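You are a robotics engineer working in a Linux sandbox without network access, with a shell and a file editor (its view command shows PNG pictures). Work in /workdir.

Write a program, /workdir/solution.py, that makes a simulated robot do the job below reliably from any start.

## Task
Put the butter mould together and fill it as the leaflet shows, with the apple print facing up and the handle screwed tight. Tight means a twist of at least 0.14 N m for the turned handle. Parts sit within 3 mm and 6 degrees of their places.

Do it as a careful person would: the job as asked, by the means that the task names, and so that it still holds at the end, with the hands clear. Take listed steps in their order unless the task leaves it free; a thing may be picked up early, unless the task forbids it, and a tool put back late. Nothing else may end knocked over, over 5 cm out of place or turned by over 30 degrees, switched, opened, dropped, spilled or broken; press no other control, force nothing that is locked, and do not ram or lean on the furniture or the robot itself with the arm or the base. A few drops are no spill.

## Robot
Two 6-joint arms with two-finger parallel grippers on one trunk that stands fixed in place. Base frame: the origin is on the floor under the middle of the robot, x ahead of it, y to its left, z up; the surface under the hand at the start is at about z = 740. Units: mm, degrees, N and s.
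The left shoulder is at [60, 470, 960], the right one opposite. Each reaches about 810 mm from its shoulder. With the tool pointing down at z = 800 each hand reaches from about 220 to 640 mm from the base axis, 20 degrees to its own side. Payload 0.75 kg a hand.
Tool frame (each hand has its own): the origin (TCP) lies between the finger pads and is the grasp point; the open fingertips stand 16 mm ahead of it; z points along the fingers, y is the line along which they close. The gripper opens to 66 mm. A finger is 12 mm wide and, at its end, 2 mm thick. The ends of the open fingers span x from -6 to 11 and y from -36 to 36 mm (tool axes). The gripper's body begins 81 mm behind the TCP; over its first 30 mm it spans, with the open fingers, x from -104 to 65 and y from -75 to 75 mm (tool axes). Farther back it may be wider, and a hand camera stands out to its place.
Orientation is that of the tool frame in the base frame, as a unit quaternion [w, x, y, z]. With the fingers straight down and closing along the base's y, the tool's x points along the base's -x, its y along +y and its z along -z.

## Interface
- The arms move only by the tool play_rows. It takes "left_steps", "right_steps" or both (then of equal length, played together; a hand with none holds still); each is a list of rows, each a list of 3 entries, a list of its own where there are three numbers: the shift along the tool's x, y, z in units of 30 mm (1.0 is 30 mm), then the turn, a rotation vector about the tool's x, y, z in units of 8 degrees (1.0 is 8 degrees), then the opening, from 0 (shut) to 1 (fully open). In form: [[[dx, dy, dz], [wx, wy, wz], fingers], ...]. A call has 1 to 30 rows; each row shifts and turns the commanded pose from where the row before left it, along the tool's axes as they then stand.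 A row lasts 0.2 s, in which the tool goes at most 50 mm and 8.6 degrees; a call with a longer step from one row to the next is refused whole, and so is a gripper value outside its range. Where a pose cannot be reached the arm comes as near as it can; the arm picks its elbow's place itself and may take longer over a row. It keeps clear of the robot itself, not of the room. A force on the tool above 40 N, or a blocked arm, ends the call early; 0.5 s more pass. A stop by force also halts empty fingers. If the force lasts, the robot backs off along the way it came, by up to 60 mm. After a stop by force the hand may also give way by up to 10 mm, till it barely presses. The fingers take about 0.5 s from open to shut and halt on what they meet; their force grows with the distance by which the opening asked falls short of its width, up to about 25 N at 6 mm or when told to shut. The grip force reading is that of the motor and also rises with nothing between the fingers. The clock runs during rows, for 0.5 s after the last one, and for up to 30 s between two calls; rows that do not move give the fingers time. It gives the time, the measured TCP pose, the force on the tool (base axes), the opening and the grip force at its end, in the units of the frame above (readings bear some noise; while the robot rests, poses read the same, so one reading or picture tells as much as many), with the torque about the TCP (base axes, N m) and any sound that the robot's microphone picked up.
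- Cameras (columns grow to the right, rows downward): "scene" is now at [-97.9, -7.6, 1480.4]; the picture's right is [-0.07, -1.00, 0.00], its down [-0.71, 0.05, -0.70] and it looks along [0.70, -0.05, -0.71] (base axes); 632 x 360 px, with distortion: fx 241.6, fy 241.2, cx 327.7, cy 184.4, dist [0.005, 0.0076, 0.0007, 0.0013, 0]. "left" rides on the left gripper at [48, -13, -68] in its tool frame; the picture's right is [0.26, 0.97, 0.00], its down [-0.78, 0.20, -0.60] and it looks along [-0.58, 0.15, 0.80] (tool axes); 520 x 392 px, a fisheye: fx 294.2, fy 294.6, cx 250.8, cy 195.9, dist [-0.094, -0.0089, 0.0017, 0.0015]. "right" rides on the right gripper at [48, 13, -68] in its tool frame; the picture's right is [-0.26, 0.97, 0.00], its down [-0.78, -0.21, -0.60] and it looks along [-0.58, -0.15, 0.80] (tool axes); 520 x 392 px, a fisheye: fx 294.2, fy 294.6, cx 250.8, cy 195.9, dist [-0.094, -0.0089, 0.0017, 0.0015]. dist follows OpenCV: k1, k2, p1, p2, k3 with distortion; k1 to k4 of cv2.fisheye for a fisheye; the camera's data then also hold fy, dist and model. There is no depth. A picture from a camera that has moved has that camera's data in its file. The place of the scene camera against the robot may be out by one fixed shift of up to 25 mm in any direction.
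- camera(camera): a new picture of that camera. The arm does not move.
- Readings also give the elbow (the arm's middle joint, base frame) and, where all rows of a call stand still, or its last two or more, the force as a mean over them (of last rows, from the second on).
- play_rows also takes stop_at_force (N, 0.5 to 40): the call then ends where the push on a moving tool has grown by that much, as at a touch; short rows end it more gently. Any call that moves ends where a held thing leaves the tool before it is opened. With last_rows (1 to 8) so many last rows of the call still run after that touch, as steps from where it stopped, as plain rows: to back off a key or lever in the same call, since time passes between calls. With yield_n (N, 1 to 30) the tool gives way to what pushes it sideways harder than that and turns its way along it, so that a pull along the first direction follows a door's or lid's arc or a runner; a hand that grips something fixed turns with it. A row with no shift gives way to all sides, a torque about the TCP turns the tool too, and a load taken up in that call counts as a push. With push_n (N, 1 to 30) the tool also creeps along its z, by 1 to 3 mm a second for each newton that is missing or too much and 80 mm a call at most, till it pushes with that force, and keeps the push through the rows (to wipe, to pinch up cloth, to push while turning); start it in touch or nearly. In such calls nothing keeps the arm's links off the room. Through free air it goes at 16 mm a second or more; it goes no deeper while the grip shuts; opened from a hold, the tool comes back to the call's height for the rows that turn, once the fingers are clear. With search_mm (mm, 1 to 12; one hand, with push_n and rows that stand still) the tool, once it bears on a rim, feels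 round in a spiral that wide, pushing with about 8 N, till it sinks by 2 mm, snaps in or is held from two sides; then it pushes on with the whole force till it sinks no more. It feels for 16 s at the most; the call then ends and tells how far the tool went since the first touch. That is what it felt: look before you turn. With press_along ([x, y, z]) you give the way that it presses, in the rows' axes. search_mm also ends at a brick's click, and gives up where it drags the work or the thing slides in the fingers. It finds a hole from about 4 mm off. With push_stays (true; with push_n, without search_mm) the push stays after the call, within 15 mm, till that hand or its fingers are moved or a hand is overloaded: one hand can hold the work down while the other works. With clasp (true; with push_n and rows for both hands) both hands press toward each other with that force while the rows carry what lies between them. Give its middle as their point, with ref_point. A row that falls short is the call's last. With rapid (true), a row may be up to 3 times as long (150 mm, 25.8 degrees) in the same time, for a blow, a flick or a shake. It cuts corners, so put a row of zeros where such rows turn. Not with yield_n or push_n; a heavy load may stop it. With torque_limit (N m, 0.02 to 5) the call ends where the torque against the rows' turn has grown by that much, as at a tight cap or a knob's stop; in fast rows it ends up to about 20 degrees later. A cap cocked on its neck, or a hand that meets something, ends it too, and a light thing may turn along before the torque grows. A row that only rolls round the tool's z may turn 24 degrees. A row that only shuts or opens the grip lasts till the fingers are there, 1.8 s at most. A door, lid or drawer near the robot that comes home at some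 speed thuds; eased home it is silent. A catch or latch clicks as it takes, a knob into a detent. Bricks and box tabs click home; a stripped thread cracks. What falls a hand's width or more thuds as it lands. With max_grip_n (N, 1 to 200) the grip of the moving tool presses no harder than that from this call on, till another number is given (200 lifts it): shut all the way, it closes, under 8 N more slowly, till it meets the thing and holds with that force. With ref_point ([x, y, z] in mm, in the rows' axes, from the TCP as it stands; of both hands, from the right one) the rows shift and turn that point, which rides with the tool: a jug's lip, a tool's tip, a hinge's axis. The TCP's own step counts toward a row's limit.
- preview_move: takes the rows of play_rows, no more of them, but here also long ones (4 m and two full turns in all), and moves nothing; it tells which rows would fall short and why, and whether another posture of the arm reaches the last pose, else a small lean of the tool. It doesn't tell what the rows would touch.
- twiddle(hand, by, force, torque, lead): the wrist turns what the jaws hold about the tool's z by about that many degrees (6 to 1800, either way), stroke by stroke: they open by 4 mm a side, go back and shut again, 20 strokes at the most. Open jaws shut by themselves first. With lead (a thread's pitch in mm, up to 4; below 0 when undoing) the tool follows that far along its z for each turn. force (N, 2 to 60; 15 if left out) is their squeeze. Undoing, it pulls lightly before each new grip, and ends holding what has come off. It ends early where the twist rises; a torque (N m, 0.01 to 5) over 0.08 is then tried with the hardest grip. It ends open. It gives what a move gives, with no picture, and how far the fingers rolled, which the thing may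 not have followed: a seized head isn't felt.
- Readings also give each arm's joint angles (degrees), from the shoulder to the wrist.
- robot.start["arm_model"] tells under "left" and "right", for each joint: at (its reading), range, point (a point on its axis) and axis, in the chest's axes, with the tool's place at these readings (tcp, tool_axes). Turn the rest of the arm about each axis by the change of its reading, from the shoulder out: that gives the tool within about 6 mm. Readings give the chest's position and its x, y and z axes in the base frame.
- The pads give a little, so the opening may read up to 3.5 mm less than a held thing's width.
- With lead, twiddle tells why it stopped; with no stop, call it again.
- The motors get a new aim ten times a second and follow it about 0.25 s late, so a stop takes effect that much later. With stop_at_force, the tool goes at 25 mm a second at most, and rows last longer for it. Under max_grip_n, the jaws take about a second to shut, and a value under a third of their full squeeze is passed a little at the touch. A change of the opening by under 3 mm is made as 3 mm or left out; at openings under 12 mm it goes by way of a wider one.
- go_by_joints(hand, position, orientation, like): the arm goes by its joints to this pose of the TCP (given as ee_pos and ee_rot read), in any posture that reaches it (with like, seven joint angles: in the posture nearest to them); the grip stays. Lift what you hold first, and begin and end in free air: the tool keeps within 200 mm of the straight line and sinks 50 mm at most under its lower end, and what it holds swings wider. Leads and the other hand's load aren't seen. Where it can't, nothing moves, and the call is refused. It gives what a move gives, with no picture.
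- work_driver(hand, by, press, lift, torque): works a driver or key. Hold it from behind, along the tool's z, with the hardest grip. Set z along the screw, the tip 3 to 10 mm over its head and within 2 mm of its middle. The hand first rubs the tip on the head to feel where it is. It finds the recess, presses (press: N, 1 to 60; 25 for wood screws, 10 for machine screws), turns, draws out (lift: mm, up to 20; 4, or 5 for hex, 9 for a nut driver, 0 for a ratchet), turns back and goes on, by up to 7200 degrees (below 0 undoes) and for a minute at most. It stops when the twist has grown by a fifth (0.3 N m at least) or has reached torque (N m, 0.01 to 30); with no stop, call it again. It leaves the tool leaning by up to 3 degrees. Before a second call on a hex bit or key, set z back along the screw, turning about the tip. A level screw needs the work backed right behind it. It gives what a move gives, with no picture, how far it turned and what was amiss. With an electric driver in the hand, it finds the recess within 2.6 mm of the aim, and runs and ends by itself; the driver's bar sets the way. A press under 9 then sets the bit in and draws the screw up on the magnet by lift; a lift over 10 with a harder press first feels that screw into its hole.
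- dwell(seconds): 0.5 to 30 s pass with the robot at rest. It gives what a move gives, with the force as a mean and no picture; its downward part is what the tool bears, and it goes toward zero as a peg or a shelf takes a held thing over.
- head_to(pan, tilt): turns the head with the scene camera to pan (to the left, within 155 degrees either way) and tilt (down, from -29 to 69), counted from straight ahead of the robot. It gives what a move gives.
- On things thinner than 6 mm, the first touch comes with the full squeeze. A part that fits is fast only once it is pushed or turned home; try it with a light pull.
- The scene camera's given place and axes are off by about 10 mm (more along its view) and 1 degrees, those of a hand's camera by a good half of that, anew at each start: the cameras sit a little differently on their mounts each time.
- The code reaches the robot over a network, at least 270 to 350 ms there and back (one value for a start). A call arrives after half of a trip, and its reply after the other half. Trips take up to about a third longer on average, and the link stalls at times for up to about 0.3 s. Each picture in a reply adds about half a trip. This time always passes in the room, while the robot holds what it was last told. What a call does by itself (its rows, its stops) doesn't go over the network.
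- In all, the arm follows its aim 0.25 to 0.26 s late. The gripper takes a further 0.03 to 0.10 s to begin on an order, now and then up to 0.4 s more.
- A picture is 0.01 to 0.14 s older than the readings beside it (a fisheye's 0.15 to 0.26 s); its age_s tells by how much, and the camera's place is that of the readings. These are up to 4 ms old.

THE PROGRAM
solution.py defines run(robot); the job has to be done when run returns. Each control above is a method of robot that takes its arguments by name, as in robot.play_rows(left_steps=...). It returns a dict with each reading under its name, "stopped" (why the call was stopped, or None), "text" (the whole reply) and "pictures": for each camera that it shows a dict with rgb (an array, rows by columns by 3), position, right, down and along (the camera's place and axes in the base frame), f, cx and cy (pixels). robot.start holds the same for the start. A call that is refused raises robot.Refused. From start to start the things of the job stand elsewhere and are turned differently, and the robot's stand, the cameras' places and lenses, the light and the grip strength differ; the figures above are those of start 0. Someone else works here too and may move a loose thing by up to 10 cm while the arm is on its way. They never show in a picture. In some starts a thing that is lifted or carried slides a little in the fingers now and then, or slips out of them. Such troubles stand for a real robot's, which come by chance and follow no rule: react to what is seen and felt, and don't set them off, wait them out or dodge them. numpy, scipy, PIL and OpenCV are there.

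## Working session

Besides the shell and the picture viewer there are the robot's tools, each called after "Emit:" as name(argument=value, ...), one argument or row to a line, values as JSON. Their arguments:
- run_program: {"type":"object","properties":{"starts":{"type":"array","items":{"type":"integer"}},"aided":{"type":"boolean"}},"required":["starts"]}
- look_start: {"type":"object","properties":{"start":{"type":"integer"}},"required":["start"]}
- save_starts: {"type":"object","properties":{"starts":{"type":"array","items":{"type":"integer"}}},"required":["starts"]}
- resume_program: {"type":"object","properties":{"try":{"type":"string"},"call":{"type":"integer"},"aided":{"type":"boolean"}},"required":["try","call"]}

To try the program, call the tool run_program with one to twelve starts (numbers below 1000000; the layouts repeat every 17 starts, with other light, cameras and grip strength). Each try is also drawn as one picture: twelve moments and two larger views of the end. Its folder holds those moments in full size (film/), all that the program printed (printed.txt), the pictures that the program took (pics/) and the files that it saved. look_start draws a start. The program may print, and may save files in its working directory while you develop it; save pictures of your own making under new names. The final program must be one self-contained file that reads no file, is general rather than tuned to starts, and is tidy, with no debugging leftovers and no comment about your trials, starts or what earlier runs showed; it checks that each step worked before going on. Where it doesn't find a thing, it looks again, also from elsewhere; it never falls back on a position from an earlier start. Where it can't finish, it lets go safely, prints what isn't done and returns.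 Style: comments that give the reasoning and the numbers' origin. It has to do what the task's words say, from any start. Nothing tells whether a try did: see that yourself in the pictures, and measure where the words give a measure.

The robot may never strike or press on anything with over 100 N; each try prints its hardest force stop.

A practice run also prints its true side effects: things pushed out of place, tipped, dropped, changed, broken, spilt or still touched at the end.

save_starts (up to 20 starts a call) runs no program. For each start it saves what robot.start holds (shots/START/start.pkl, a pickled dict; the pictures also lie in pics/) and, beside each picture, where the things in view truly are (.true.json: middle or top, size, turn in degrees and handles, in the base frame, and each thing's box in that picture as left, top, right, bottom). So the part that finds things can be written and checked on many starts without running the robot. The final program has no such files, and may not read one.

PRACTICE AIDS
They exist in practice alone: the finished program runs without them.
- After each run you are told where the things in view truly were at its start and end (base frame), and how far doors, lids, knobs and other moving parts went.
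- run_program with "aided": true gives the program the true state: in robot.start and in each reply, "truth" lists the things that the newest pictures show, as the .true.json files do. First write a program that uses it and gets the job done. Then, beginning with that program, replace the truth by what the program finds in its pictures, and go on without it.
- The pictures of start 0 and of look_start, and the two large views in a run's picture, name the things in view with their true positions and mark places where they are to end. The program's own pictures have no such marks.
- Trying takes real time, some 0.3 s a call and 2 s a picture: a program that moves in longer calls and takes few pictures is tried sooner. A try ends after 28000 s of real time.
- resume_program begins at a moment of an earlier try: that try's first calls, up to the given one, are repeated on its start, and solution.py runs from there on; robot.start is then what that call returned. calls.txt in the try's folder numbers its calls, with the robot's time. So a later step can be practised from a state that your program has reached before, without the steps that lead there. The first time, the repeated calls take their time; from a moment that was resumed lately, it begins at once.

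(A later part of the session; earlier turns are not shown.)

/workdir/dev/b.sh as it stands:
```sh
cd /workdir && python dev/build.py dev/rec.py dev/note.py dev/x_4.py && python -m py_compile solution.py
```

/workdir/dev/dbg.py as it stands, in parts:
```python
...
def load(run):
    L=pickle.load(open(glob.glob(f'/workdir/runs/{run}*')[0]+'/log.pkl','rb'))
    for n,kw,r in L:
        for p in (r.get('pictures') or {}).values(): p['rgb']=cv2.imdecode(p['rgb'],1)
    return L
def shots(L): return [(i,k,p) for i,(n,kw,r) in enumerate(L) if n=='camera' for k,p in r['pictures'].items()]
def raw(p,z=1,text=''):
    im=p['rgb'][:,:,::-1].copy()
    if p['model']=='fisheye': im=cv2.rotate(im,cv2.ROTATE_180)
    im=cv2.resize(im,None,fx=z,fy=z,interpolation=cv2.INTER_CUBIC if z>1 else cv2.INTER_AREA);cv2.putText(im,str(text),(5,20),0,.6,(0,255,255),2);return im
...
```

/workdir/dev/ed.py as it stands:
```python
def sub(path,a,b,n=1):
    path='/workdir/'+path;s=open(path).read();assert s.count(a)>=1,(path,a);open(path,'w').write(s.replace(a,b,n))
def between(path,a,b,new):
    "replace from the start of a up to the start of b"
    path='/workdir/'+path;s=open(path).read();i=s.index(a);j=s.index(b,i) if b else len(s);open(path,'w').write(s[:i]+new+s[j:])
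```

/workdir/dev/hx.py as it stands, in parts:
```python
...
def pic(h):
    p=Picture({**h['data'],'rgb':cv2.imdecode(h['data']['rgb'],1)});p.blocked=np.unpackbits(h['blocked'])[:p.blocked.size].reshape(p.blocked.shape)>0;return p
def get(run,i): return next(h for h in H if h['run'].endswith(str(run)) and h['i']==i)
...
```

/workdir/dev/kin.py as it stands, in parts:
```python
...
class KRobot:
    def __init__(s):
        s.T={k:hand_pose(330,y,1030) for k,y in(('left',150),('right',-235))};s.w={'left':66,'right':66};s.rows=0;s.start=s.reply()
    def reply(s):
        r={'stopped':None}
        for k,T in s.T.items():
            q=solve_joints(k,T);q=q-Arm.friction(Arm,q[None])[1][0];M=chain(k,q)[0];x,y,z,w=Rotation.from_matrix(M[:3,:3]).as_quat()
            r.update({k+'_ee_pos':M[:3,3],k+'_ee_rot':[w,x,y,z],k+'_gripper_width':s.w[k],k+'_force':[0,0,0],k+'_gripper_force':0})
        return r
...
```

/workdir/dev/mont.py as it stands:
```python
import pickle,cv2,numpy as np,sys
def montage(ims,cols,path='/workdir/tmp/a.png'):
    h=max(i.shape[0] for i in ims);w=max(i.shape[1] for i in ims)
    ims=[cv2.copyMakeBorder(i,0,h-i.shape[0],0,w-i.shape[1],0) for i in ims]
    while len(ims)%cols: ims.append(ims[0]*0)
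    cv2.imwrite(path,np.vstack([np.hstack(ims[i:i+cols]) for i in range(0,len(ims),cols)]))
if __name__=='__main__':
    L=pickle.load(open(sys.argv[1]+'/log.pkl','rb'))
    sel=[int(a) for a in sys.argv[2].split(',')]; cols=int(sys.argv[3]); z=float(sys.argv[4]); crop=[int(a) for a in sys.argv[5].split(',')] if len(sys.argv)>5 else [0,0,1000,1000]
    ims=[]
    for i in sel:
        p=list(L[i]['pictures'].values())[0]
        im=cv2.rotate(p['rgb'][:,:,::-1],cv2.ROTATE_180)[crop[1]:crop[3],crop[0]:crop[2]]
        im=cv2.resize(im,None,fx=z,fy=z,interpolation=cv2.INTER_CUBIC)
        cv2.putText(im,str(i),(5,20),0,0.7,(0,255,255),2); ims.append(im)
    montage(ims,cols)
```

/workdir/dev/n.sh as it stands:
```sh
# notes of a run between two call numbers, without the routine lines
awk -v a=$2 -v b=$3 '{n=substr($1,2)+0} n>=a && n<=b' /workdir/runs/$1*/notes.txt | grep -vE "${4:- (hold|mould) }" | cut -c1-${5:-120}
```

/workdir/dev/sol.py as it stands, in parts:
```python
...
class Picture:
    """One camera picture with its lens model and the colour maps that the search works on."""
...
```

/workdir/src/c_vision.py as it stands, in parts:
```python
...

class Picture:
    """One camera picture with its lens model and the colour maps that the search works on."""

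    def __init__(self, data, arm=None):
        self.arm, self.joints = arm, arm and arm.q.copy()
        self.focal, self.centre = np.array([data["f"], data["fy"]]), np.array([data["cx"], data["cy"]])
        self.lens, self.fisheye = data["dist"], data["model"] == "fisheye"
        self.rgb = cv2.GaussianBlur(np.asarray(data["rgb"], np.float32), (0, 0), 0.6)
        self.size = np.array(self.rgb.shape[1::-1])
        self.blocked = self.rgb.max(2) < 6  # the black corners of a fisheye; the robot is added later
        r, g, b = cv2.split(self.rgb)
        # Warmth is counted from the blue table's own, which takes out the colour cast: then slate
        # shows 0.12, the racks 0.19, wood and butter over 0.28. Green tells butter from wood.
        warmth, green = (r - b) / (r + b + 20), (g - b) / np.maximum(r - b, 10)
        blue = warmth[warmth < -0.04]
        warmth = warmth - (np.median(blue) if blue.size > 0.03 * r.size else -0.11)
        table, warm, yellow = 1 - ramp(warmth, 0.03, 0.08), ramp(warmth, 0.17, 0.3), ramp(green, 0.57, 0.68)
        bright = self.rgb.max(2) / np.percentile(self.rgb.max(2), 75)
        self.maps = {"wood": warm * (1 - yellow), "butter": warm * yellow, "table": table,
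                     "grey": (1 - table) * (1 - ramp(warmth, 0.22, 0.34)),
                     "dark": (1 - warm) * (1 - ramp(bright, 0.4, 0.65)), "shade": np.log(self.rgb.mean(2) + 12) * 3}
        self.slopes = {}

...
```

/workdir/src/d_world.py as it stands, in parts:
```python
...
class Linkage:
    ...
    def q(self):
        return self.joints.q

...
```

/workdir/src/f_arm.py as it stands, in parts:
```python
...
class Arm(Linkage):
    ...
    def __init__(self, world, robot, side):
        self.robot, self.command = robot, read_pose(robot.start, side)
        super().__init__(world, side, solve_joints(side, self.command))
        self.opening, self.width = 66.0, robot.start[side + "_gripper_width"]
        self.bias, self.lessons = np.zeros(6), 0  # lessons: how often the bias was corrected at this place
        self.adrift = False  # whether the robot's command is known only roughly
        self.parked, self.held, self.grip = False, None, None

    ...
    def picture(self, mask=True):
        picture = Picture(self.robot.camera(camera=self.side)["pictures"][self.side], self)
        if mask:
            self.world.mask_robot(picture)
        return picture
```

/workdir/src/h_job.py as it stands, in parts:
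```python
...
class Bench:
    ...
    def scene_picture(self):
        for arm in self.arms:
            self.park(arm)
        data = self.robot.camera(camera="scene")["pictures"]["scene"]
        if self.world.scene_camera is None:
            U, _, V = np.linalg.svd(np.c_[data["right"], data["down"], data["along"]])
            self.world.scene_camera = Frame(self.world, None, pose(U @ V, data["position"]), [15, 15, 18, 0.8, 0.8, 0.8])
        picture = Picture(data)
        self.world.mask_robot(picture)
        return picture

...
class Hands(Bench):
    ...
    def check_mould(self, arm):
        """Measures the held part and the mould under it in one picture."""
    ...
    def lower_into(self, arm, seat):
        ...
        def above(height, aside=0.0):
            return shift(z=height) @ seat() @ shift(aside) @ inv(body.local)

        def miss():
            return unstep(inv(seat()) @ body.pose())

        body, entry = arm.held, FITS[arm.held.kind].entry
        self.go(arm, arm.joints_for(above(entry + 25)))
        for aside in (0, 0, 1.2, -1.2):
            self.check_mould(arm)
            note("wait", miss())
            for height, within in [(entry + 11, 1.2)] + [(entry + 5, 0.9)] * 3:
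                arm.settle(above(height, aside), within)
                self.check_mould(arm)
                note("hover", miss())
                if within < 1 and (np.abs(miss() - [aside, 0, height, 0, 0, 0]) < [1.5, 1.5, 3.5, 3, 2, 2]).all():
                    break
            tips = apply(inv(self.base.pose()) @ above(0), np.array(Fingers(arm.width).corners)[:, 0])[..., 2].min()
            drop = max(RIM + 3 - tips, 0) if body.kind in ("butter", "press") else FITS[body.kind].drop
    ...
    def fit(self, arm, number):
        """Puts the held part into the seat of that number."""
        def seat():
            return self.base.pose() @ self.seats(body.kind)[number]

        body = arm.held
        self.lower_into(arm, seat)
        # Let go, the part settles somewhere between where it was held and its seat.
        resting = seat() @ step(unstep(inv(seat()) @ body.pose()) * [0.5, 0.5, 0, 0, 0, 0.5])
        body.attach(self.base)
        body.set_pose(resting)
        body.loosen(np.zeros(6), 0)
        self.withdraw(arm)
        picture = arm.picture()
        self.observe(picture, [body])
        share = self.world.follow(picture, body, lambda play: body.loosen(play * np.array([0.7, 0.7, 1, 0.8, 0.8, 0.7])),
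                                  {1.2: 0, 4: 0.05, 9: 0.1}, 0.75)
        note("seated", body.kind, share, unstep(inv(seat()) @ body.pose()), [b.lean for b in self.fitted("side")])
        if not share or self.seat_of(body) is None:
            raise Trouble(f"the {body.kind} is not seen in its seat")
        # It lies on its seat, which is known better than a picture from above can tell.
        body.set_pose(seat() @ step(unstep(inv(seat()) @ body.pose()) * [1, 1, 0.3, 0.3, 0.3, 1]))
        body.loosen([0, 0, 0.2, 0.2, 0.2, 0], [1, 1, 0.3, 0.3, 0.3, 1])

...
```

Emit:
run_program(
  starts=[24,25,27,35,38,40],
  aided=false,
)

```text
start 24: the program ran to its end; ended at 1636 s after 509 calls; force stops 0; side effects: none; picture: runs/033_start24/film.png
truly, at the start (base frame, mm): mould base middle [457.0, 144.0, 756.0], turned -99.0 degrees; apple print board middle [321.0, 310.0, 746.0], turned -87.0 degrees; grooved side middle [573.0, 309.0, 786.0], turned -90.0 degrees; end board middle [563.0, -101.0, 781.0], turned 7.0 degrees; mould clamp middle [603.0, 51.0, 759.0], turned -168.0 degrees; grooved side middle [629.0, 308.0, 786.0], turned 90.0 degrees; end board middle [614.0, -95.0, 781.0], turned 7.0 degrees; mould clamp middle [711.0, -225.0, 759.0], turned -119.0 degrees; butter block middle [433.0, -209.0, 762.0], turned -80.0 degrees; pressing board middle [728.0, 398.0, 755.0], turned 18.0 degrees; turned handle middle [449.0, -316.0, 757.0], turned 92.0 degrees; long rack middle [601.0, 309.0, 750.0], turned -90.0 degrees; butter slate middle [445.0, -70.0, 743.0], turned -90.0 degrees
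truly, at the end (base frame, mm): mould base middle [293.0, -24.0, 756.0], turned -90.0 degrees; grooved side middle [257.0, -24.0, 792.0], turned -90.0 degrees; end board middle [293.0, -81.0, 797.0], turned -91.0 degrees; mould clamp middle [292.0, -99.0, 824.0], turned -91.0 degrees; grooved side middle [329.0, -25.0, 792.0], turned 90.0 degrees; end board middle [294.0, 33.0, 797.0], turned -91.0 degrees; mould clamp middle [293.0, 50.0, 824.0], turned -90.0 degrees; pressing board middle [293.0, -24.0, 835.0], turned -93.0 degrees; turned handle middle [293.0, -24.0, 857.0], turned -87.0 degrees
[245] STRAIGHTEN right
The mould is put together and filled, and its handle is tight.

start 25: the program ran to its end; ended at 1640 s after 508 calls; force stops 0; side effects: none; picture: runs/033_start25/film.png
truly, at the start (base frame, mm): mould base middle [530.0, 20.0, 756.0], turned 6.0 degrees; apple print board middle [522.0, 208.0, 746.0], turned -15.0 degrees; grooved side middle [582.0, 352.0, 786.0], turned -86.0 degrees; end board middle [545.0, -143.0, 781.0], turned -26.0 degrees; mould clamp middle [655.0, -282.0, 759.0], turned 58.0 degrees; grooved side middle [638.0, 356.0, 786.0], turned 94.0 degrees; end board middle [592.0, -166.0, 781.0], turned -26.0 degrees; mould clamp middle [438.0, -339.0, 759.0], turned 124.0 degrees; butter block middle [308.0, 39.0, 762.0], turned 122.0 degrees; pressing board middle [272.0, 292.0, 755.0], turned -131.0 degrees; turned handle middle [474.0, -415.0, 757.0], turned 61.0 degrees; butter slate middle [445.0, -170.0, 743.0], turned -90.0 degrees; short rack middle [568.0, -155.0, 750.0], turned -116.0 degrees; long rack middle [610.0, 354.0, 750.0], turned -86.0 degrees
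truly, at the end (base frame, mm): mould base middle [289.0, -38.0, 756.0], turned -91.0 degrees; grooved side middle [253.0, -37.0, 792.0], turned -91.0 degrees; end board middle [289.0, -94.0, 797.0], turned 89.0 degrees; mould clamp middle [287.0, -111.0, 824.0], turned 89.0 degrees; grooved side middle [325.0, -38.0, 792.0], turned 89.0 degrees; end board middle [291.0, 20.0, 797.0], turned -91.0 degrees; mould clamp middle [290.0, 37.0, 824.0], turned 89.0 degrees; butter block middle [290.0, -38.0, 798.0], turned 90.0 degrees; pressing board middle [289.0, -37.0, 835.0], turned -93.0 degrees; turned handle middle [289.0, -37.0, 857.0], turned 87.0 degrees
[163] AGAIN side [-1.8 -0.8 4.7 0.4 2.5 0.1]
[174] AGAIN side [-2.2 -1.2 5.2 0.2 2.8 -0.1]
[355] AGAIN butter [-2.4 -1.1 46.5 -0.3 0.4 0.2]
The mould is put together and filled, and its handle is tight.

start 27: the program ran to its end; ended at 61 s after 25 calls; force stops 0; side effects: none; picture: runs/033_start27/film.png
truly, at the start (base frame, mm): mould base middle [541.0, 56.0, 756.0], turned 86.0 degrees; apple print board middle [365.0, 60.0, 746.0], turned -70.0 degrees; grooved side middle [524.0, 318.0, 786.0], turned -89.0 degrees; end board middle [622.0, -138.0, 781.0], turned -3.0 degrees; mould clamp middle [448.0, -394.0, 759.0], turned -60.0 degrees; grooved side middle [580.0, 318.0, 786.0], turned 91.0 degrees; end board middle [674.0, -140.0, 781.0], turned -3.0 degrees; mould clamp middle [421.0, -290.0, 759.0], turned -122.0 degrees; butter block middle [410.0, -120.0, 768.0], turned 158.0 degrees; pressing board middle [385.0, 284.0, 755.0], turned 67.0 degrees; turned handle middle [545.0, -294.0, 757.0], turned -112.0 degrees; butter slate middle [450.0, -150.0,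 743.0], turned -110.0 degrees; long rack middle [552.0, 318.0, 750.0], turned -89.0 degrees; short rack middle [648.0, -139.0, 750.0], turned -93.0 degrees
truly, at the end (base frame, mm): mould base middle [541.0, 56.0, 756.0], turned 86.0 degrees; apple print board middle [365.0, 60.0, 746.0], turned -70.0 degrees; grooved side middle [524.0, 318.0, 786.0], turned -89.0 degrees; end board middle [622.0, -138.0, 781.0], turned -3.0 degrees; mould clamp middle [448.0, -394.0, 759.0], turned -60.0 degrees; grooved side middle [580.0, 318.0, 786.0], turned 91.0 degrees; end board middle [674.0, -140.0, 781.0], turned -3.0 degrees; mould clamp middle [421.0, -290.0, 759.0], turned -122.0 degrees; butter block middle [410.0, -120.0, 768.0], turned 158.0 degrees; pressing board middle [385.0, 284.0, 755.0], turned 67.0 degrees; turned handle middle [545.0, -294.0, 757.0], turned -112.0 degrees
Stopped: the base is not to be found. Not done: all of it.

start 35: the program ran to its end; ended at 1731 s after 554 calls; force stops 0; side effects: none; picture: runs/033_start35/film.png
truly, at the start (base frame, mm): mould base middle [437.0, 31.0, 756.0], turned 19.0 degrees; apple print board middle [381.0, 293.0, 746.0], turned 98.0 degrees; grooved side middle [500.0, 330.0, 786.0], turned -105.0 degrees; end board middle [594.0, -162.0, 781.0], turned 22.0 degrees; mould clamp middle [596.0, 86.0, 759.0], turned 178.0 degrees; grooved side middle [554.0, 315.0, 786.0], turned 75.0 degrees; end board middle [642.0, -142.0, 781.0], turned 22.0 degrees; mould clamp middle [246.0, -108.0, 759.0], turned 134.0 degrees; butter block middle [741.0, -382.0, 762.0], turned -139.0 degrees; pressing board middle [394.0, 482.0, 755.0], turned -42.0 degrees; turned handle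 middle [364.0, -219.0, 757.0], turned -16.0 degrees
truly, at the end (base frame, mm): mould base middle [315.0, 33.0, 756.0], turned 0.0 degrees; grooved side middle [315.0, 69.0, 792.0], turned 180.0 degrees; end board middle [258.0, 34.0, 797.0], turned -1.0 degrees; mould clamp middle [389.0, 33.0, 824.0], turned 180.0 degrees; grooved side middle [315.0, -3.0, 792.0], turned 0.0 degrees; end board middle [372.0, 33.0, 797.0], turned 0.0 degrees; mould clamp middle [242.0, 34.0, 824.0], turned 180.0 degrees; pressing board middle [315.0, 34.0, 835.0], turned 177.0 degrees; turned handle middle [315.0, 34.0, 857.0], turned -177.0 degrees
[283] AGAIN end [-2.0 -3.2 67.0 -0.8 0.5 0.0]
The mould is put together and filled, and its handle is tight.

start 38: the program ran to its end; ended at 1519 s after 485 calls; force stops 0; side effects: none; picture: runs/033_start38/film.png
truly, at the start (base frame, mm): mould base middle [374.0, 115.0, 756.0], turned 38.0 degrees; apple print board middle [436.0, 331.0, 746.0], turned 19.0 degrees; grooved side middle [559.0, 313.0, 786.0], turned -107.0 degrees; end board middle [569.0, -162.0, 781.0], turned -9.0 degrees; mould clamp middle [604.0, -282.0, 759.0], turned -179.0 degrees; grooved side middle [612.0, 297.0, 786.0], turned 73.0 degrees; end board middle [620.0, -170.0, 781.0], turned -9.0 degrees; mould clamp middle [570.0, 24.0, 759.0], turned 131.0 degrees; butter block middle [249.0, -219.0, 762.0], turned 20.0 degrees; pressing board middle [439.0, 455.0, 755.0], turned 47.0 degrees; turned handle middle [734.0, -342.0, 757.0], turned 97.0 degrees; butter slate middle [445.0, -170.0, 743.0], turned -90.0 degrees; short rack middle [595.0, -166.0, 750.0], turned -99.0 degrees
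truly, at the end (base frame, mm): mould base middle [327.0, -5.0, 756.0], turned 0.0 degrees; grooved side middle [328.0, -40.0, 792.0], turned 0.0 degrees; end board middle [271.0, -4.0, 797.0], turned 180.0 degrees; mould clamp middle [254.0, -4.0, 824.0], turned 180.0 degrees; grooved side middle [328.0, 31.0, 792.0], turned 180.0 degrees; end board middle [385.0, -4.0, 797.0], turned 0.0 degrees; mould clamp middle [402.0, -5.0, 824.0], turned 180.0 degrees; pressing board middle [327.0, -4.0, 835.0], turned -2.0 degrees; turned handle middle [327.0, -4.0, 857.0], turned 17.0 degrees
[193] TROUBLE the end is not seen in its seat
[201] LOST end
[223] AGAIN end [-0.3 -0.7 57.3 -0.5 0.3 -0.2]
[326] TROUBLE the press is not where it was
[334] LOST press
The mould is put together and filled, and its handle is tight.

start 40: the program ran to its end; ended at 1629 s after 501 calls; force stops 0; side effects: none; picture: runs/033_start40/film.png
truly, at the start (base frame, mm): mould base middle [460.0, -33.0, 756.0], turned 32.0 degrees; apple print board middle [253.0, 92.0, 746.0], turned 127.0 degrees; grooved side middle [593.0, 198.0, 786.0], turned -95.0 degrees; end board middle [549.0, -265.0, 781.0], turned 7.0 degrees; mould clamp middle [657.0, -200.0, 759.0], turned -178.0 degrees; grooved side middle [648.0, 193.0, 786.0], turned 85.0 degrees; end board middle [600.0, -259.0, 781.0], turned 7.0 degrees; mould clamp middle [284.0, -337.0, 759.0], turned 25.0 degrees; butter block middle [363.0, -214.0, 767.0], turned 160.0 degrees; pressing board middle [297.0, 314.0, 755.0], turned 173.0 degrees; turned handle middle [606.0, -398.0, 757.0], turned 176.0 degrees; butter slate middle [437.0, -258.0, 743.0], turned -81.0 degrees; short rack middle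 [574.0, -262.0, 750.0], turned -83.0 degrees
truly, at the end (base frame, mm): mould base middle [374.0, -33.0, 756.0], turned 136.0 degrees; apple print board middle [375.0, -33.0, 770.0], turned -44.0 degrees; grooved side middle [349.0, -58.0, 792.0], turned -45.0 degrees; end board middle [335.0, 7.0, 797.0], turned 136.0 degrees; mould clamp middle [322.0, 19.0, 824.0], turned 135.0 degrees; grooved side middle [400.0, -8.0, 792.0], turned 135.0 degrees; end board middle [416.0, -73.0, 797.0], turned -45.0 degrees; mould clamp middle [428.0, -85.0, 824.0], turned 135.0 degrees; butter block middle [376.0, -33.0, 798.0], turned -45.0 degrees; pressing board middle [375.0, -32.0, 835.0], turned -46.0 degrees; turned handle middle [375.0, -32.0, 857.0], turned -50.0 degrees
[278] AGAIN clamp [-0.1 2.7 14.4 -4.4 0.3 -0.2]
The mould is put together and filled, and its handle is tight.
```

```bash
cd /workdir && cat runs/033_start27/notes.txt && ls runs/033_start27 runs/033_start27/pics && cd dev && cat > t9.py <<'E'
from dbg import *
L=load(sys.argv[1]);S=shots(L)
if len(sys.argv)>2: want=[int(a) for a in sys.argv[2].split(',')];S=[s for s in S if s[0] in want]
z=float(sys.argv[3]) if len(sys.argv)>3 else .75
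montage([cv2.resize(raw(p,1,i),(int(520*z),int(392*z)),interpolation=cv2.INTER_AREA if z<1 else cv2.INTER_CUBIC) for i,k,p in S],min(len(S),3 if z<.9 else 2))
E
cp t9.py raw.py; python raw.py 033_start27
```

```text
[11] find ['base'] None None
[13] find ['base'] None None
[15] find ['base'] None None
[17] find ['base'] None None
[19] find ['base'] None None
[21] find ['base'] None None
runs/033_start27:
calls.txt
film
film.png
log.pkl
notes.txt
pics
printed.txt
solution.py

runs/033_start27/pics:
000_left.json
000_left.png
000_right.json
000_right.png
000_scene.json
000_scene.png
006_scene.json
006_scene.png
010_left.json
010_left.png
012_left.json
012_left.png
015_left.json
015_left.png
017_left.json
017_left.png
020_left.json
020_left.png
022_left.json
022_left.png
025_left.json
025_left.png
028_left.json
028_left.png
```

View /workdir/tmp/a.png

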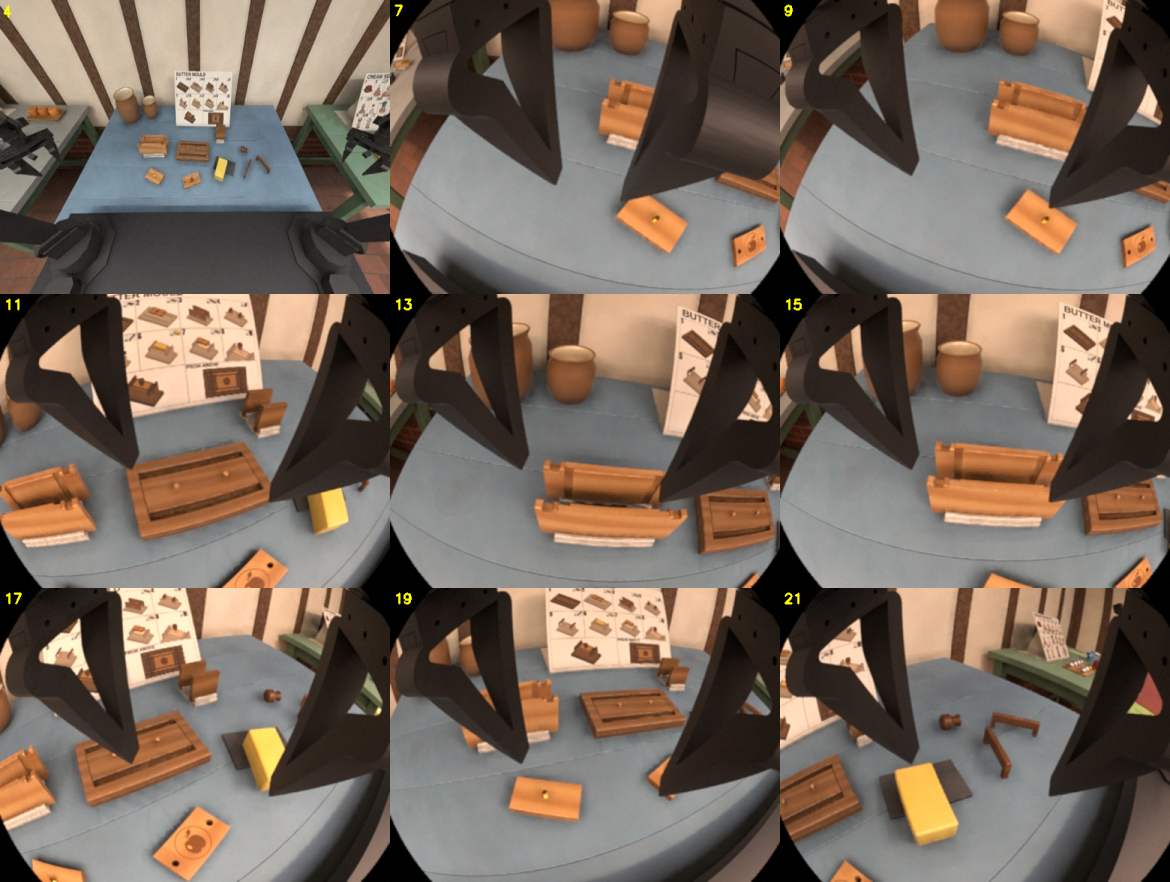

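```bash
cd /workdir/dev && cat > t9.py <<'E'
from dbg import *
L=load('033_start27');S={i:p for i,k,p in shots(L)}
ims=[]
for i in (11,21):
    p=Picture(S[i]);r,g,b=cv2.split(p.rgb);w=(r-b)/(r+b+20)
    print(i,np.percentile(w[~p.blocked],[1,5,10,20,30,40]).round(3).tolist(),(w<-0.04).mean())
    m=np.dstack([p.maps['table'],p.maps['butter']+p.maps['grey']*.4,p.maps['wood']+p.maps['grey']*.4]);ims.append(cv2.rotate((m.clip(0,1)*255).astype(np.uint8),cv2.ROTATE_180))
montage(ims,2)
import json
W=[]
for f in sorted(glob.glob('/workdir/shots/*/start.pkl')):
    s=pickle.load(open(f,'rb'))
    for k,d in s['pictures'].items():
        if k=='scene': continue
        r,g,b=cv2.split(np.float32(d['rgb']));w=(r-b)/(r+b+20);W.append(np.percentile(w[(r+g+b)>150],10))
print(np.percentile(W,[0,5,25,50,75,95,100]).round(3).tolist(),len(W))
E
python t9.py
```

```text
11 [-0.016, -0.01, -0.007, 0.001, 0.013, 0.144] 0.000402276295133438
21 [-0.025, -0.017, -0.012, -0.004, 0.006, 0.121] 0.0007947409733124019
[-0.157, -0.144, -0.116, -0.104, -0.089, -0.058, -0.027] 114
```

View /workdir/tmp/a.png

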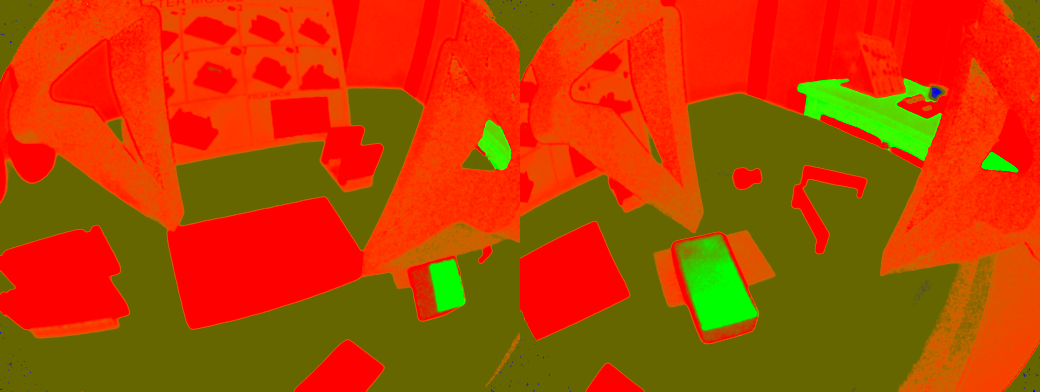

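```bash
cd /workdir/dev && cat > t9.py <<'E'
from dbg import *
def tablecol(rgb):
    px=cv2.GaussianBlur(np.float32(rgb),(0,0),1.5).reshape(-1,3);px=px[(px.sum(1)>150)&(px.max(1)<250)]
    w=np.log((px[:,0]+1)/(px[:,2]+1));sel=w<np.percentile(w,5)+0.1
    t=np.median(px[sel]/px[sel][:,1:2],0);return t,sel.mean()
starts=[(f.split('/')[-2],pickle.load(open(f,'rb'))['pictures']) for f in sorted(glob.glob('/workdir/shots/*/start.pkl'))]
starts.append(('27',load('033_start27')[0][2]['pictures']))
T={k:np.array([[*tablecol(P[k]['rgb'])[0],tablecol(P[k]['rgb'])[1]] for s,P in starts]) for k in('left','right','scene')}
for k in T: print(k,np.percentile(T[k],[0,5,50,95,100],axis=0).T.round(2).tolist(),T[k][-1])
nom=np.median(np.vstack([T['left'],T['right']]),0)[:3];print(nom)
out={}
for s,P in starts[:-1]:
    for k in('left','right'):
        f=glob.glob(f'/workdir/shots/{s}/pics/*{k}.true.json')
        J=json.load(open(f[0]));J=J['things'] if isinstance(J,dict) and 'things' in J else J
        rgb=np.float32(P[k]['rgb']);gain=nom/tablecol(rgb)[0]
        for t in J:
            if t['name'] in('butter block','mould base','grooved side','mould clamp') and t.get('box'):
                l,u,r,d=[int(v) for v in t['box']];px=rgb[max(u,0):d,max(l,0):r].reshape(-1,3)
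                for nm,q in(('raw',px),('bal',px*gain)):
                    R,G,B=q.T;w=(R-B)/(R+B+20);m=w>0.2
                    if m.sum()>150: out.setdefault((t['name'],nm),[]).append(np.percentile(((G-B)/np.maximum(R-B,10))[m],[15,50,85]))
for k in sorted(out): a=np.array(out[k]);print(k,len(a),np.percentile(a,[3,50,97],axis=0).T.round(2).tolist())
E
python t9.py
```

```text
left [[0.8, 0.83, 0.87, 0.94, 0.99], [1.0, 1.0, 1.0, 1.0, 1.0], [0.99, 1.0, 1.07, 1.11, 1.14], [0.32, 0.43, 0.52, 0.58, 0.6]] [0.99 1.   0.99 0.58]
right [[0.81, 0.82, 0.87, 0.9, 0.95], [1.0, 1.0, 1.0, 1.0, 1.0], [0.98, 1.03, 1.07, 1.11, 1.14], [0.13, 0.2, 0.56, 0.63, 0.69]] [0.86 1.   1.09 0.58]
scene [[0.71, 0.82, 0.86, 0.9, 0.93], [1.0, 1.0, 1.0, 1.0, 1.0], [1.0, 1.02, 1.07, 1.13, 1.19], [0.16, 0.17, 0.22, 0.32, 0.36]] [0.85 1.   1.1  0.16]
[0.87 1.   1.07]
('butter block', 'bal') 91 [[0.43, 0.71, 0.76], [0.65, 0.73, 0.86], [0.71, 0.75, 0.9]]
('butter block', 'raw') 92 [[0.43, 0.71, 0.8], [0.64, 0.74, 0.89], [0.69, 0.76, 0.92]]
('grooved side', 'bal') 144 [[0.43, 0.44, 0.46], [0.45, 0.46, 0.48], [0.47, 0.48, 0.5]]
('grooved side', 'raw') 143 [[0.41, 0.45, 0.49], [0.43, 0.47, 0.52], [0.45, 0.48, 0.55]]
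('mould base', 'bal') 100 [[0.32, 0.43, 0.44], [0.34, 0.44, 0.46], [0.42, 0.46, 0.48]]
('mould base', 'raw') 100 [[0.34, 0.43, 0.46], [0.36, 0.44, 0.49], [0.41, 0.46, 0.52]]
('mould clamp', 'bal') 121 [[0.32, 0.34, 0.42], [0.35, 0.37, 0.45], [0.37, 0.39, 0.48]]
('mould clamp', 'raw') 120 [[0.3, 0.35, 0.43], [0.33, 0.37, 0.46], [0.36, 0.39, 0.49]]
```

```bash
cd /workdir/dev && python - <<'E'
from ed import *
f='src/c_vision.py'
sub(f,'''class Picture:
''','''def white_balance(rgb):
    """Gains that take a camera's colour cast out: they give the table, the bluest thing in view, its usual colour."""
    pixels = cv2.GaussianBlur(np.asarray(rgb, np.float32), (0, 0), 1.5).reshape(-1, 3) + 1
    pixels = pixels[(pixels.sum(1) > 0.4 * np.percentile(pixels.sum(1), 75)) & (pixels.max(1) < 250)]
    redness = pixels[:, 0] / pixels[:, 2]
    table = pixels[redness < 1.1 * np.percentile(redness, 5)]
    return np.float32([0.87, 1.0, 1.07] / np.median(table / table[:, 1:2], 0))


class Picture:
''')
sub(f,"def __init__(self, data, arm=None):","def __init__(self, data, gains, arm=None):")
sub(f,'''np.asarray(data["rgb"], np.float32), (0, 0), 0.6)''','''np.asarray(data["rgb"], np.float32) * gains, (0, 0), 0.6)''')
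sub(f,"which takes out the colour cast: then slate","which varies with the light: then slate")
f='src/f_arm.py'
sub(f,'''["pictures"][self.side], self)''','''["pictures"][self.side], self.gains, self)''')
sub(f,'''        self.bias, self.lessons = np.zeros(6), 0  #''','''        self.gains = white_balance(robot.start["pictures"][side]["rgb"])
        self.bias, self.lessons = np.zeros(6), 0  #''')
f='src/h_job.py'
sub(f,"picture = Picture(data)",'''picture = Picture(data, white_balance(data["rgb"]))''')
sub('dev/hx.py',"1)});p.blocked","1)},1);p.blocked")
sub('dev/kin.py',"s.start=s.reply()","s.start={**s.reply(),'pictures':{k:{'rgb':np.full((9,9,3),99)} for k in s.T}}")
E
sh b.sh; sh n.sh 033_start25 146 186 ' (mould) '; echo; sh n.sh 033_start25 340 368 ' (mould) '
```

```text
[146] gripped 11.0 29.3
[149] hold 0.82 [-0.1 -0.1 0.6 0.1 -0.0 0.1]
[152] hold 0.8 [0.5 -0.1 -1.0 -0.1 -3.3 -0.0]
[152] wait [-0.1 -3.0 55.6 -1.3 -3.1 -0.3]
[157] hold 0.8 [0.5 -0.2 -1.1 -0.1 -3.5 0.0]
[157] hover [1.1 1.4 31.8 0.2 -0.4 -0.1]
[159] hold 0.82 [0.5 -0.2 -1.1 -0.2 -3.5 0.0]
[159] hover [0.3 0.1 26.8 0.1 -0.0 -0.0]
[160] down 18 [-0.4 0.2 18.1 0.1 0.1 -0.2] [0.2 -1.5 -2.1]
[161] down 6 [-0.3 -0.4 7.4 -0.0 0.0 0.3] [0.6 1.0 -0.2]
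[162] down -1 [-0.7 -1.5 3.5 -0.0 0.2 0.3] [-1.1 1.9 2.1]
[163] hold 0.81 [-0.1 -0.2 -0.7 -0.6 -1.1 -0.1]
[163] end [-1.8 -0.8 4.7 0.4 2.5 0.1]
[163] AGAIN side [-1.8 -0.8 4.7 0.4 2.5 0.1]
[165] hold 0.82 [-0.1 -0.2 -0.8 -0.7 -1.0 -0.1]
[165] wait [-1.7 -1.1 35.9 0.4 2.5 0.1]
[167] hold 0.82 [-0.1 -0.2 -0.8 -0.6 -1.0 -0.1]
[167] hover [-0.4 -1.0 34.4 -0.0 0.1 0.0]
[170] hold 0.83 [-0.1 -0.3 -0.9 -0.6 -1.1 -0.0]
[170] hover [-0.2 0.7 27.2 -0.1 -0.2 -0.0]
[171] down 18 [-0.0 0.5 18.4 0.2 -0.0 -0.1] [-3.5 5.6 0.9]
[172] down 6 [-1.0 -0.8 6.2 -0.0 0.3 0.1] [0.7 -0.5 0.4]
[173] down -1 [-1.1 -1.8 3.9 -0.1 0.4 0.0] [2.7 -3.4 3.5]
[174] hold 0.81 [-0.7 -0.3 -0.5 -0.9 1.4 -0.2]
[174] end [-2.2 -1.2 5.2 0.2 2.8 -0.1]
[174] AGAIN side [-2.2 -1.2 5.2 0.2 2.8 -0.1]
[176] hold 0.82 [-0.7 -0.3 -0.5 -0.9 1.4 -0.2]
[176] wait [-2.5 -0.7 31.2 0.4 2.6 0.0]
[179] hold 0.86 [-0.7 -0.3 -0.6 -0.8 1.4 -0.1]
[179] hover [1.5 0.0 33.5 0.0 -0.1 0.1]
[184] hold 0.83 [-0.7 -0.3 -0.6 -0.5 1.3 -0.0]
[184] hover [3.1 1.0 24.0 0.1 -0.4 0.1]
[186] hold 0.84 [-0.7 -0.3 -0.6 -0.6 1.3 -0.0]
[186] hover [1.6 -0.1 26.1 -0.0 -0.2 0.0]

[341] hold 0.85 [-1.7 -0.2 -2.3 -0.9 2.5 -0.9]
[343] hold 0.84 [-1.8 -0.1 -2.3 -1.1 2.7 -1.0]
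[343] wait [-1.1 -1.2 84.6 -0.8 0.4 0.4]
[348] hold 0.89 [-1.6 -0.0 -2.1 -1.2 2.4 -1.0]
[348] hover [-0.2 -0.6 62.4 -0.0 -0.6 -0.2]
[352] hold 0.92 [-1.6 0.0 -2.0 -1.2 2.3 -1.0]
[352] hover [-0.2 -0.4 58.6 0.0 -0.2 -0.1]
[353] down 50 [-0.3 0.0 53.1 0.1 0.1 -0.2] [1.5 -4.3 -2.7]
[354] down 38 [-1.7 -0.8 46.4 -0.3 0.4 0.1] [-6.6 14.1 -3.6]
[355] hold 0.79 [-1.7 -0.0 -2.0 -1.2 2.3 -1.0]
[355] end [-2.4 -1.1 46.5 -0.3 0.4 0.2]
[355] AGAIN butter [-2.4 -1.1 46.5 -0.3 0.4 0.2]
[357] hold 0.93 [-1.7 0.0 -2.1 -1.3 2.5 -1.0]
[357] wait [-2.8 -0.9 70.3 -0.2 0.8 0.0]
[362] hold 0.89 [-1.7 -0.1 -2.1 -1.2 2.5 -1.0]
[362] hover [1.1 0.0 63.5 0.1 -0.2 -0.1]
[366] hold 0.87 [-1.7 0.0 -2.0 -1.3 2.3 -1.0]
[366] hover [0.1 -0.3 58.0 0.1 -0.2 0.1]
[367] down 50 [-1.2 -0.5 49.8 0.0 0.2 0.2] [1.6 -5.0 -2.6]
[368] down 38 [-0.1 0.0 38.5 0.1 -0.2 0.1] [-4.0 9.8 -4.3]
```

```bash
cd /workdir/dev && sh n.sh 033_start38 172 240 ' (mould|find) '; echo; sh n.sh 033_start35 268 296 ' (mould) '
```

```text
[172] gripped 9.0 22.8
[174] hold 0.81 [-1.2 0.1 1.4 -0.2 -0.0 -0.1]
[176] hold 0.86 [-1.2 0.1 1.4 -0.2 -0.0 -0.1]
[176] wait [1.4 0.3 87.7 0.2 0.3 -0.2]
[181] hold 0.88 [-1.2 0.1 1.4 -0.2 -0.1 -0.1]
[181] hover [0.8 0.4 75.4 0.1 0.0 0.1]
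[183] hold 0.88 [-1.2 0.1 1.4 -0.1 -0.2 -0.1]
[183] hover [-1.0 -0.7 72.0 -0.1 0.2 -0.2]
[184] down 62 [-0.4 -0.1 63.1 -0.1 0.1 0.0] [-0.5 -1.3 -1.2]
[185] down 53 [0.4 1.7 53.5 0.1 0.1 -0.2] [-2.0 -1.7 -1.9]
[186] down 44 [-0.7 -0.5 44.9 -0.2 0.2 0.1] [6.2 6.6 -0.2]
[187] down 32 [-0.5 0.9 32.8 0.0 0.0 -0.0] [1.0 1.9 -2.3]
[188] down 20 [-0.0 1.4 20.5 0.2 -0.1 0.1] [-4.7 -4.8 -1.1]
[189] down 15 [0.3 1.1 15.4 0.3 -0.2 0.0] [-4.9 -6.8 -0.4]
[190] hold 0.86 [-1.2 0.1 1.4 -0.1 0.0 -0.1]
[190] end [0.4 0.5 14.8 0.4 0.1 0.1]
[193] seated end 0.8 [-3.7 4.0 -0.4 -5.7 -4.2 -0.4] [0, 0]
[193] TROUBLE the end is not seen in its seat
[201] LOST end
[201] plan end 0.13 right [-0.0 -4.3 60.0 -122.0 -122.0 -10.7] 0
[203] confirm end 0.9 [-1.3 -0.3 1.1 -0.0 -0.4 -1.3]
[206] confirm end 0.91 [-0.2 0.0 0.3 0.0 -0.1 -0.0]
[209] at grip [0.1 0.9 -0.1 -0.3 0.1 -0.0]
[210] gripped 9.0 23.2
[213] hold 0.78 [-0.3 -0.1 0.6 0.0 0.3 0.0]
[216] hold 0.85 [-0.2 0.0 -5.5 -0.1 -0.3 0.1]
[216] wait [-0.4 3.6 85.9 1.3 0.3 0.4]
[218] hold 0.82 [0.7 0.1 -5.9 -0.1 -1.2 -0.0]
[218] hover [-0.6 0.2 75.2 1.0 0.5 0.2]
[220] hold 0.82 [0.7 0.1 -5.9 -0.1 -1.4 -0.1]
[220] hover [-0.4 0.2 72.2 0.3 0.1 -0.1]
[221] down 62 [-1.0 -0.8 65.8 -0.3 0.2 0.2] [-1.4 -1.5 -0.6]
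[222] down 53 [-0.5 -0.4 57.5 -0.3 0.4 -0.2] [0.4 2.7 -1.0]
[223] hold 0.77 [0.7 0.2 -6.1 -0.1 -1.1 -0.1]
[223] end [-0.3 -0.7 57.3 -0.5 0.3 -0.2]
[223] AGAIN end [-0.3 -0.7 57.3 -0.5 0.3 -0.2]
[225] hold 0.81 [0.7 0.2 -6.0 -0.0 -1.4 -0.2]
[225] wait [-0.8 -0.6 82.3 -0.3 0.4 -0.4]
[228] hold 0.85 [0.8 0.2 -6.0 -0.1 -1.4 -0.2]
[228] hover [0.0 1.2 77.7 0.2 -0.0 0.0]
[233] hold 0.8 [0.7 0.2 -5.9 -0.1 -1.5 -0.2]
[233] hover [-0.4 0.5 72.7 0.2 0.1 -0.1]
[234] down 62 [-0.7 -0.4 63.0 -0.2 0.2 0.0] [0.9 3.5 1.3]
[235] down 53 [0.7 1.4 51.4 0.1 -0.0 0.0] [-1.2 -3.8 -3.3]
[236] down 44 [-0.8 -0.1 44.9 -0.2 0.0 0.1] [-2.4 -6.8 -1.8]
[237] down 32 [-1.1 -0.8 33.1 -0.4 0.1 0.1] [-1.4 -4.4 -2.1]
[238] down 20 [-0.3 1.0 19.5 -0.0 -0.0 0.1] [-2.3 -4.0 -2.2]
[239] down 15 [-1.5 -0.3 15.0 -0.3 0.0 0.1] [3.6 7.5 -0.8]
[240] hold 0.71 [0.3 0.1 -5.7 -0.0 -1.1 -0.2]
[240] end [-0.5 0.1 14.8 -0.7 0.0 -0.1]

[270] hold 0.81 [-0.5 0.0 -0.5 -0.5 -0.1 -0.3]
[272] hold 0.84 [-0.6 -0.1 -0.3 -0.5 -0.2 -0.2]
[272] wait [2.3 -2.8 83.2 0.3 -0.4 -0.5]
[277] hold 0.85 [-0.6 -0.1 -0.2 -0.4 -0.1 -0.1]
[277] hover [-0.8 0.7 77.4 0.3 0.3 0.1]
[281] hold 0.82 [-0.7 -0.2 -0.1 -0.3 0.1 -0.0]
[281] hover [0.3 0.1 71.8 0.3 -0.0 -0.2]
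[282] down 62 [-2.0 -2.9 66.7 -0.8 0.5 0.0] [5.8 7.3 2.5]
[283] hold 0.81 [-0.7 -0.2 0.0 -0.2 0.1 0.0]
[283] end [-2.0 -3.2 67.0 -0.8 0.5 0.0]
[283] AGAIN end [-2.0 -3.2 67.0 -0.8 0.5 0.0]
[285] hold 0.82 [-0.7 -0.2 0.0 -0.3 -0.0 -0.0]
[285] wait [-1.5 -2.6 78.2 -0.7 0.2 0.2]
[287] hold 0.82 [-0.7 -0.2 0.1 -0.3 -0.1 -0.0]
[287] hover [-1.2 -0.1 76.8 -0.1 0.2 -0.2]
[292] hold 0.79 [-0.7 -0.2 0.1 -0.2 -0.1 -0.0]
[292] hover [-0.2 0.3 71.3 0.1 -0.1 0.1]
[293] down 62 [-1.2 -1.5 63.9 -0.4 0.4 0.1] [1.6 2.6 -0.5]
[294] down 53 [-0.7 -0.1 54.4 -0.3 0.3 -0.0] [1.3 0.4 -0.3]
[295] down 44 [-1.4 -1.6 46.0 -0.7 0.3 0.2] [4.1 5.5 0.4]
[296] down 32 [-1.5 -1.5 35.3 -0.6 0.3 0.1] [0.0 1.3 0.8]
```

```bash
cd /workdir/dev && sh n.sh 033_start38 193 202 ' (mould) ' && python ov.py 033_start38 190,193,197,199 1.15
```

```text
[193] seated end 0.8 [-3.7 4.0 -0.4 -5.7 -4.2 -0.4] [0, 0]
[193] TROUBLE the end is not seen in its seat
[201] LOST end
[201] find in end short rack 0.0
[201] find in end short rack 0.0
[201] find in end short rack 0.0
[201] find in end short rack 0.0
[201] find in end short rack 0.0
[201] find in end short rack 0.0
[201] find ['end'] None None
[201] find in end base 0.3
[201] find in end base 0.88
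[201] plan end 0.13 right [-0.0 -4.3 60.0 -122.0 -122.0 -10.7] 0
```

View /workdir/tmp/a.png

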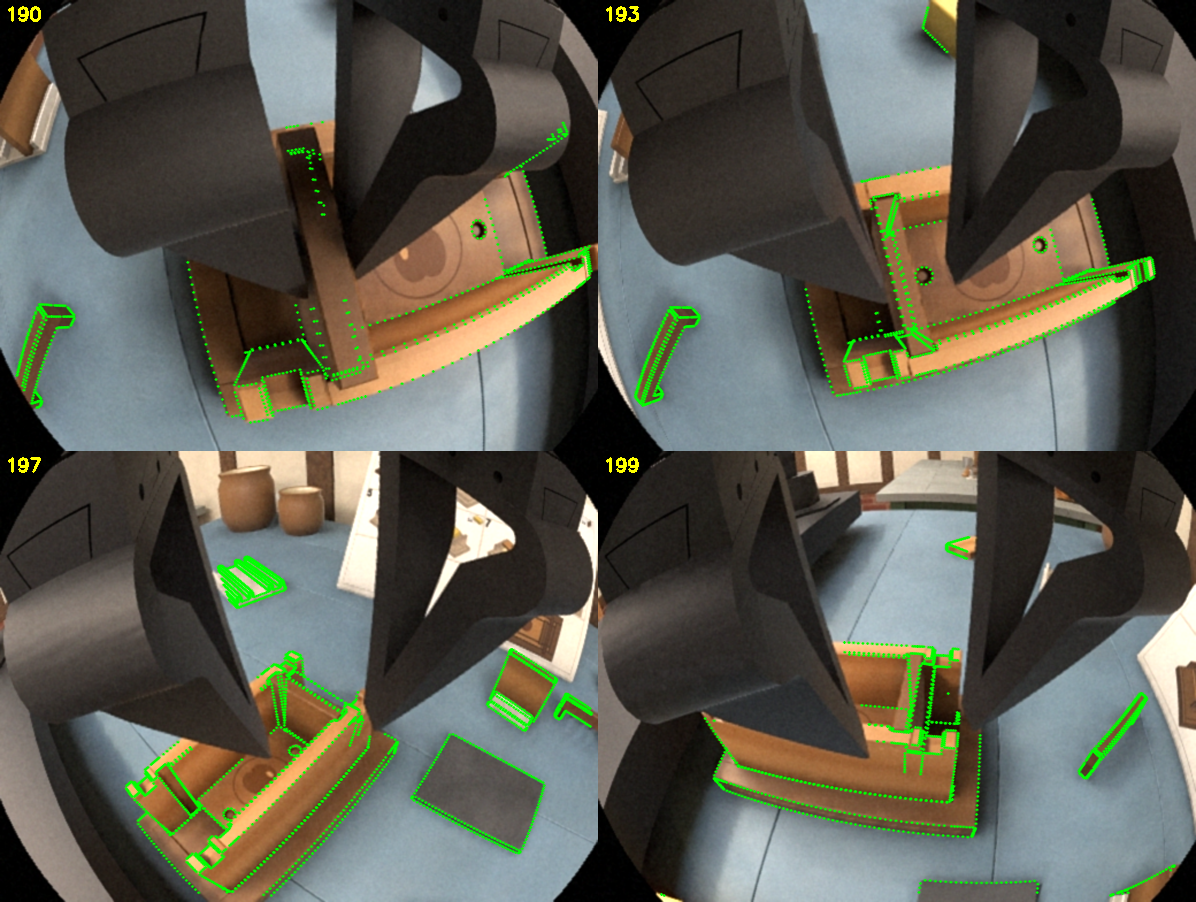

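```bash
cd /workdir/dev && python - <<'E'
from ed import *
f='src/h_job.py'
sub(f,"{1.2: 0, 4: 0.05, 9: 0.1}","{1.2: 0, 4: 0.08, 9: 0.16}")
sub(f,'''        for aside in (0, 0, 1.2, -1.2):
            self.check_mould(arm)
''','''        for attempt, aside in enumerate((0, 0, 1.2, -1.2)):
            if attempt and body.kind == "side" and abs(miss()[4]) > 1.5:
                aside = 1.2 * np.sign(miss()[4])  # one end came down on the rim and tipped it: go toward the other
            self.check_mould(arm)
''')
E
sh b.sh
```

```text
(no output)
```

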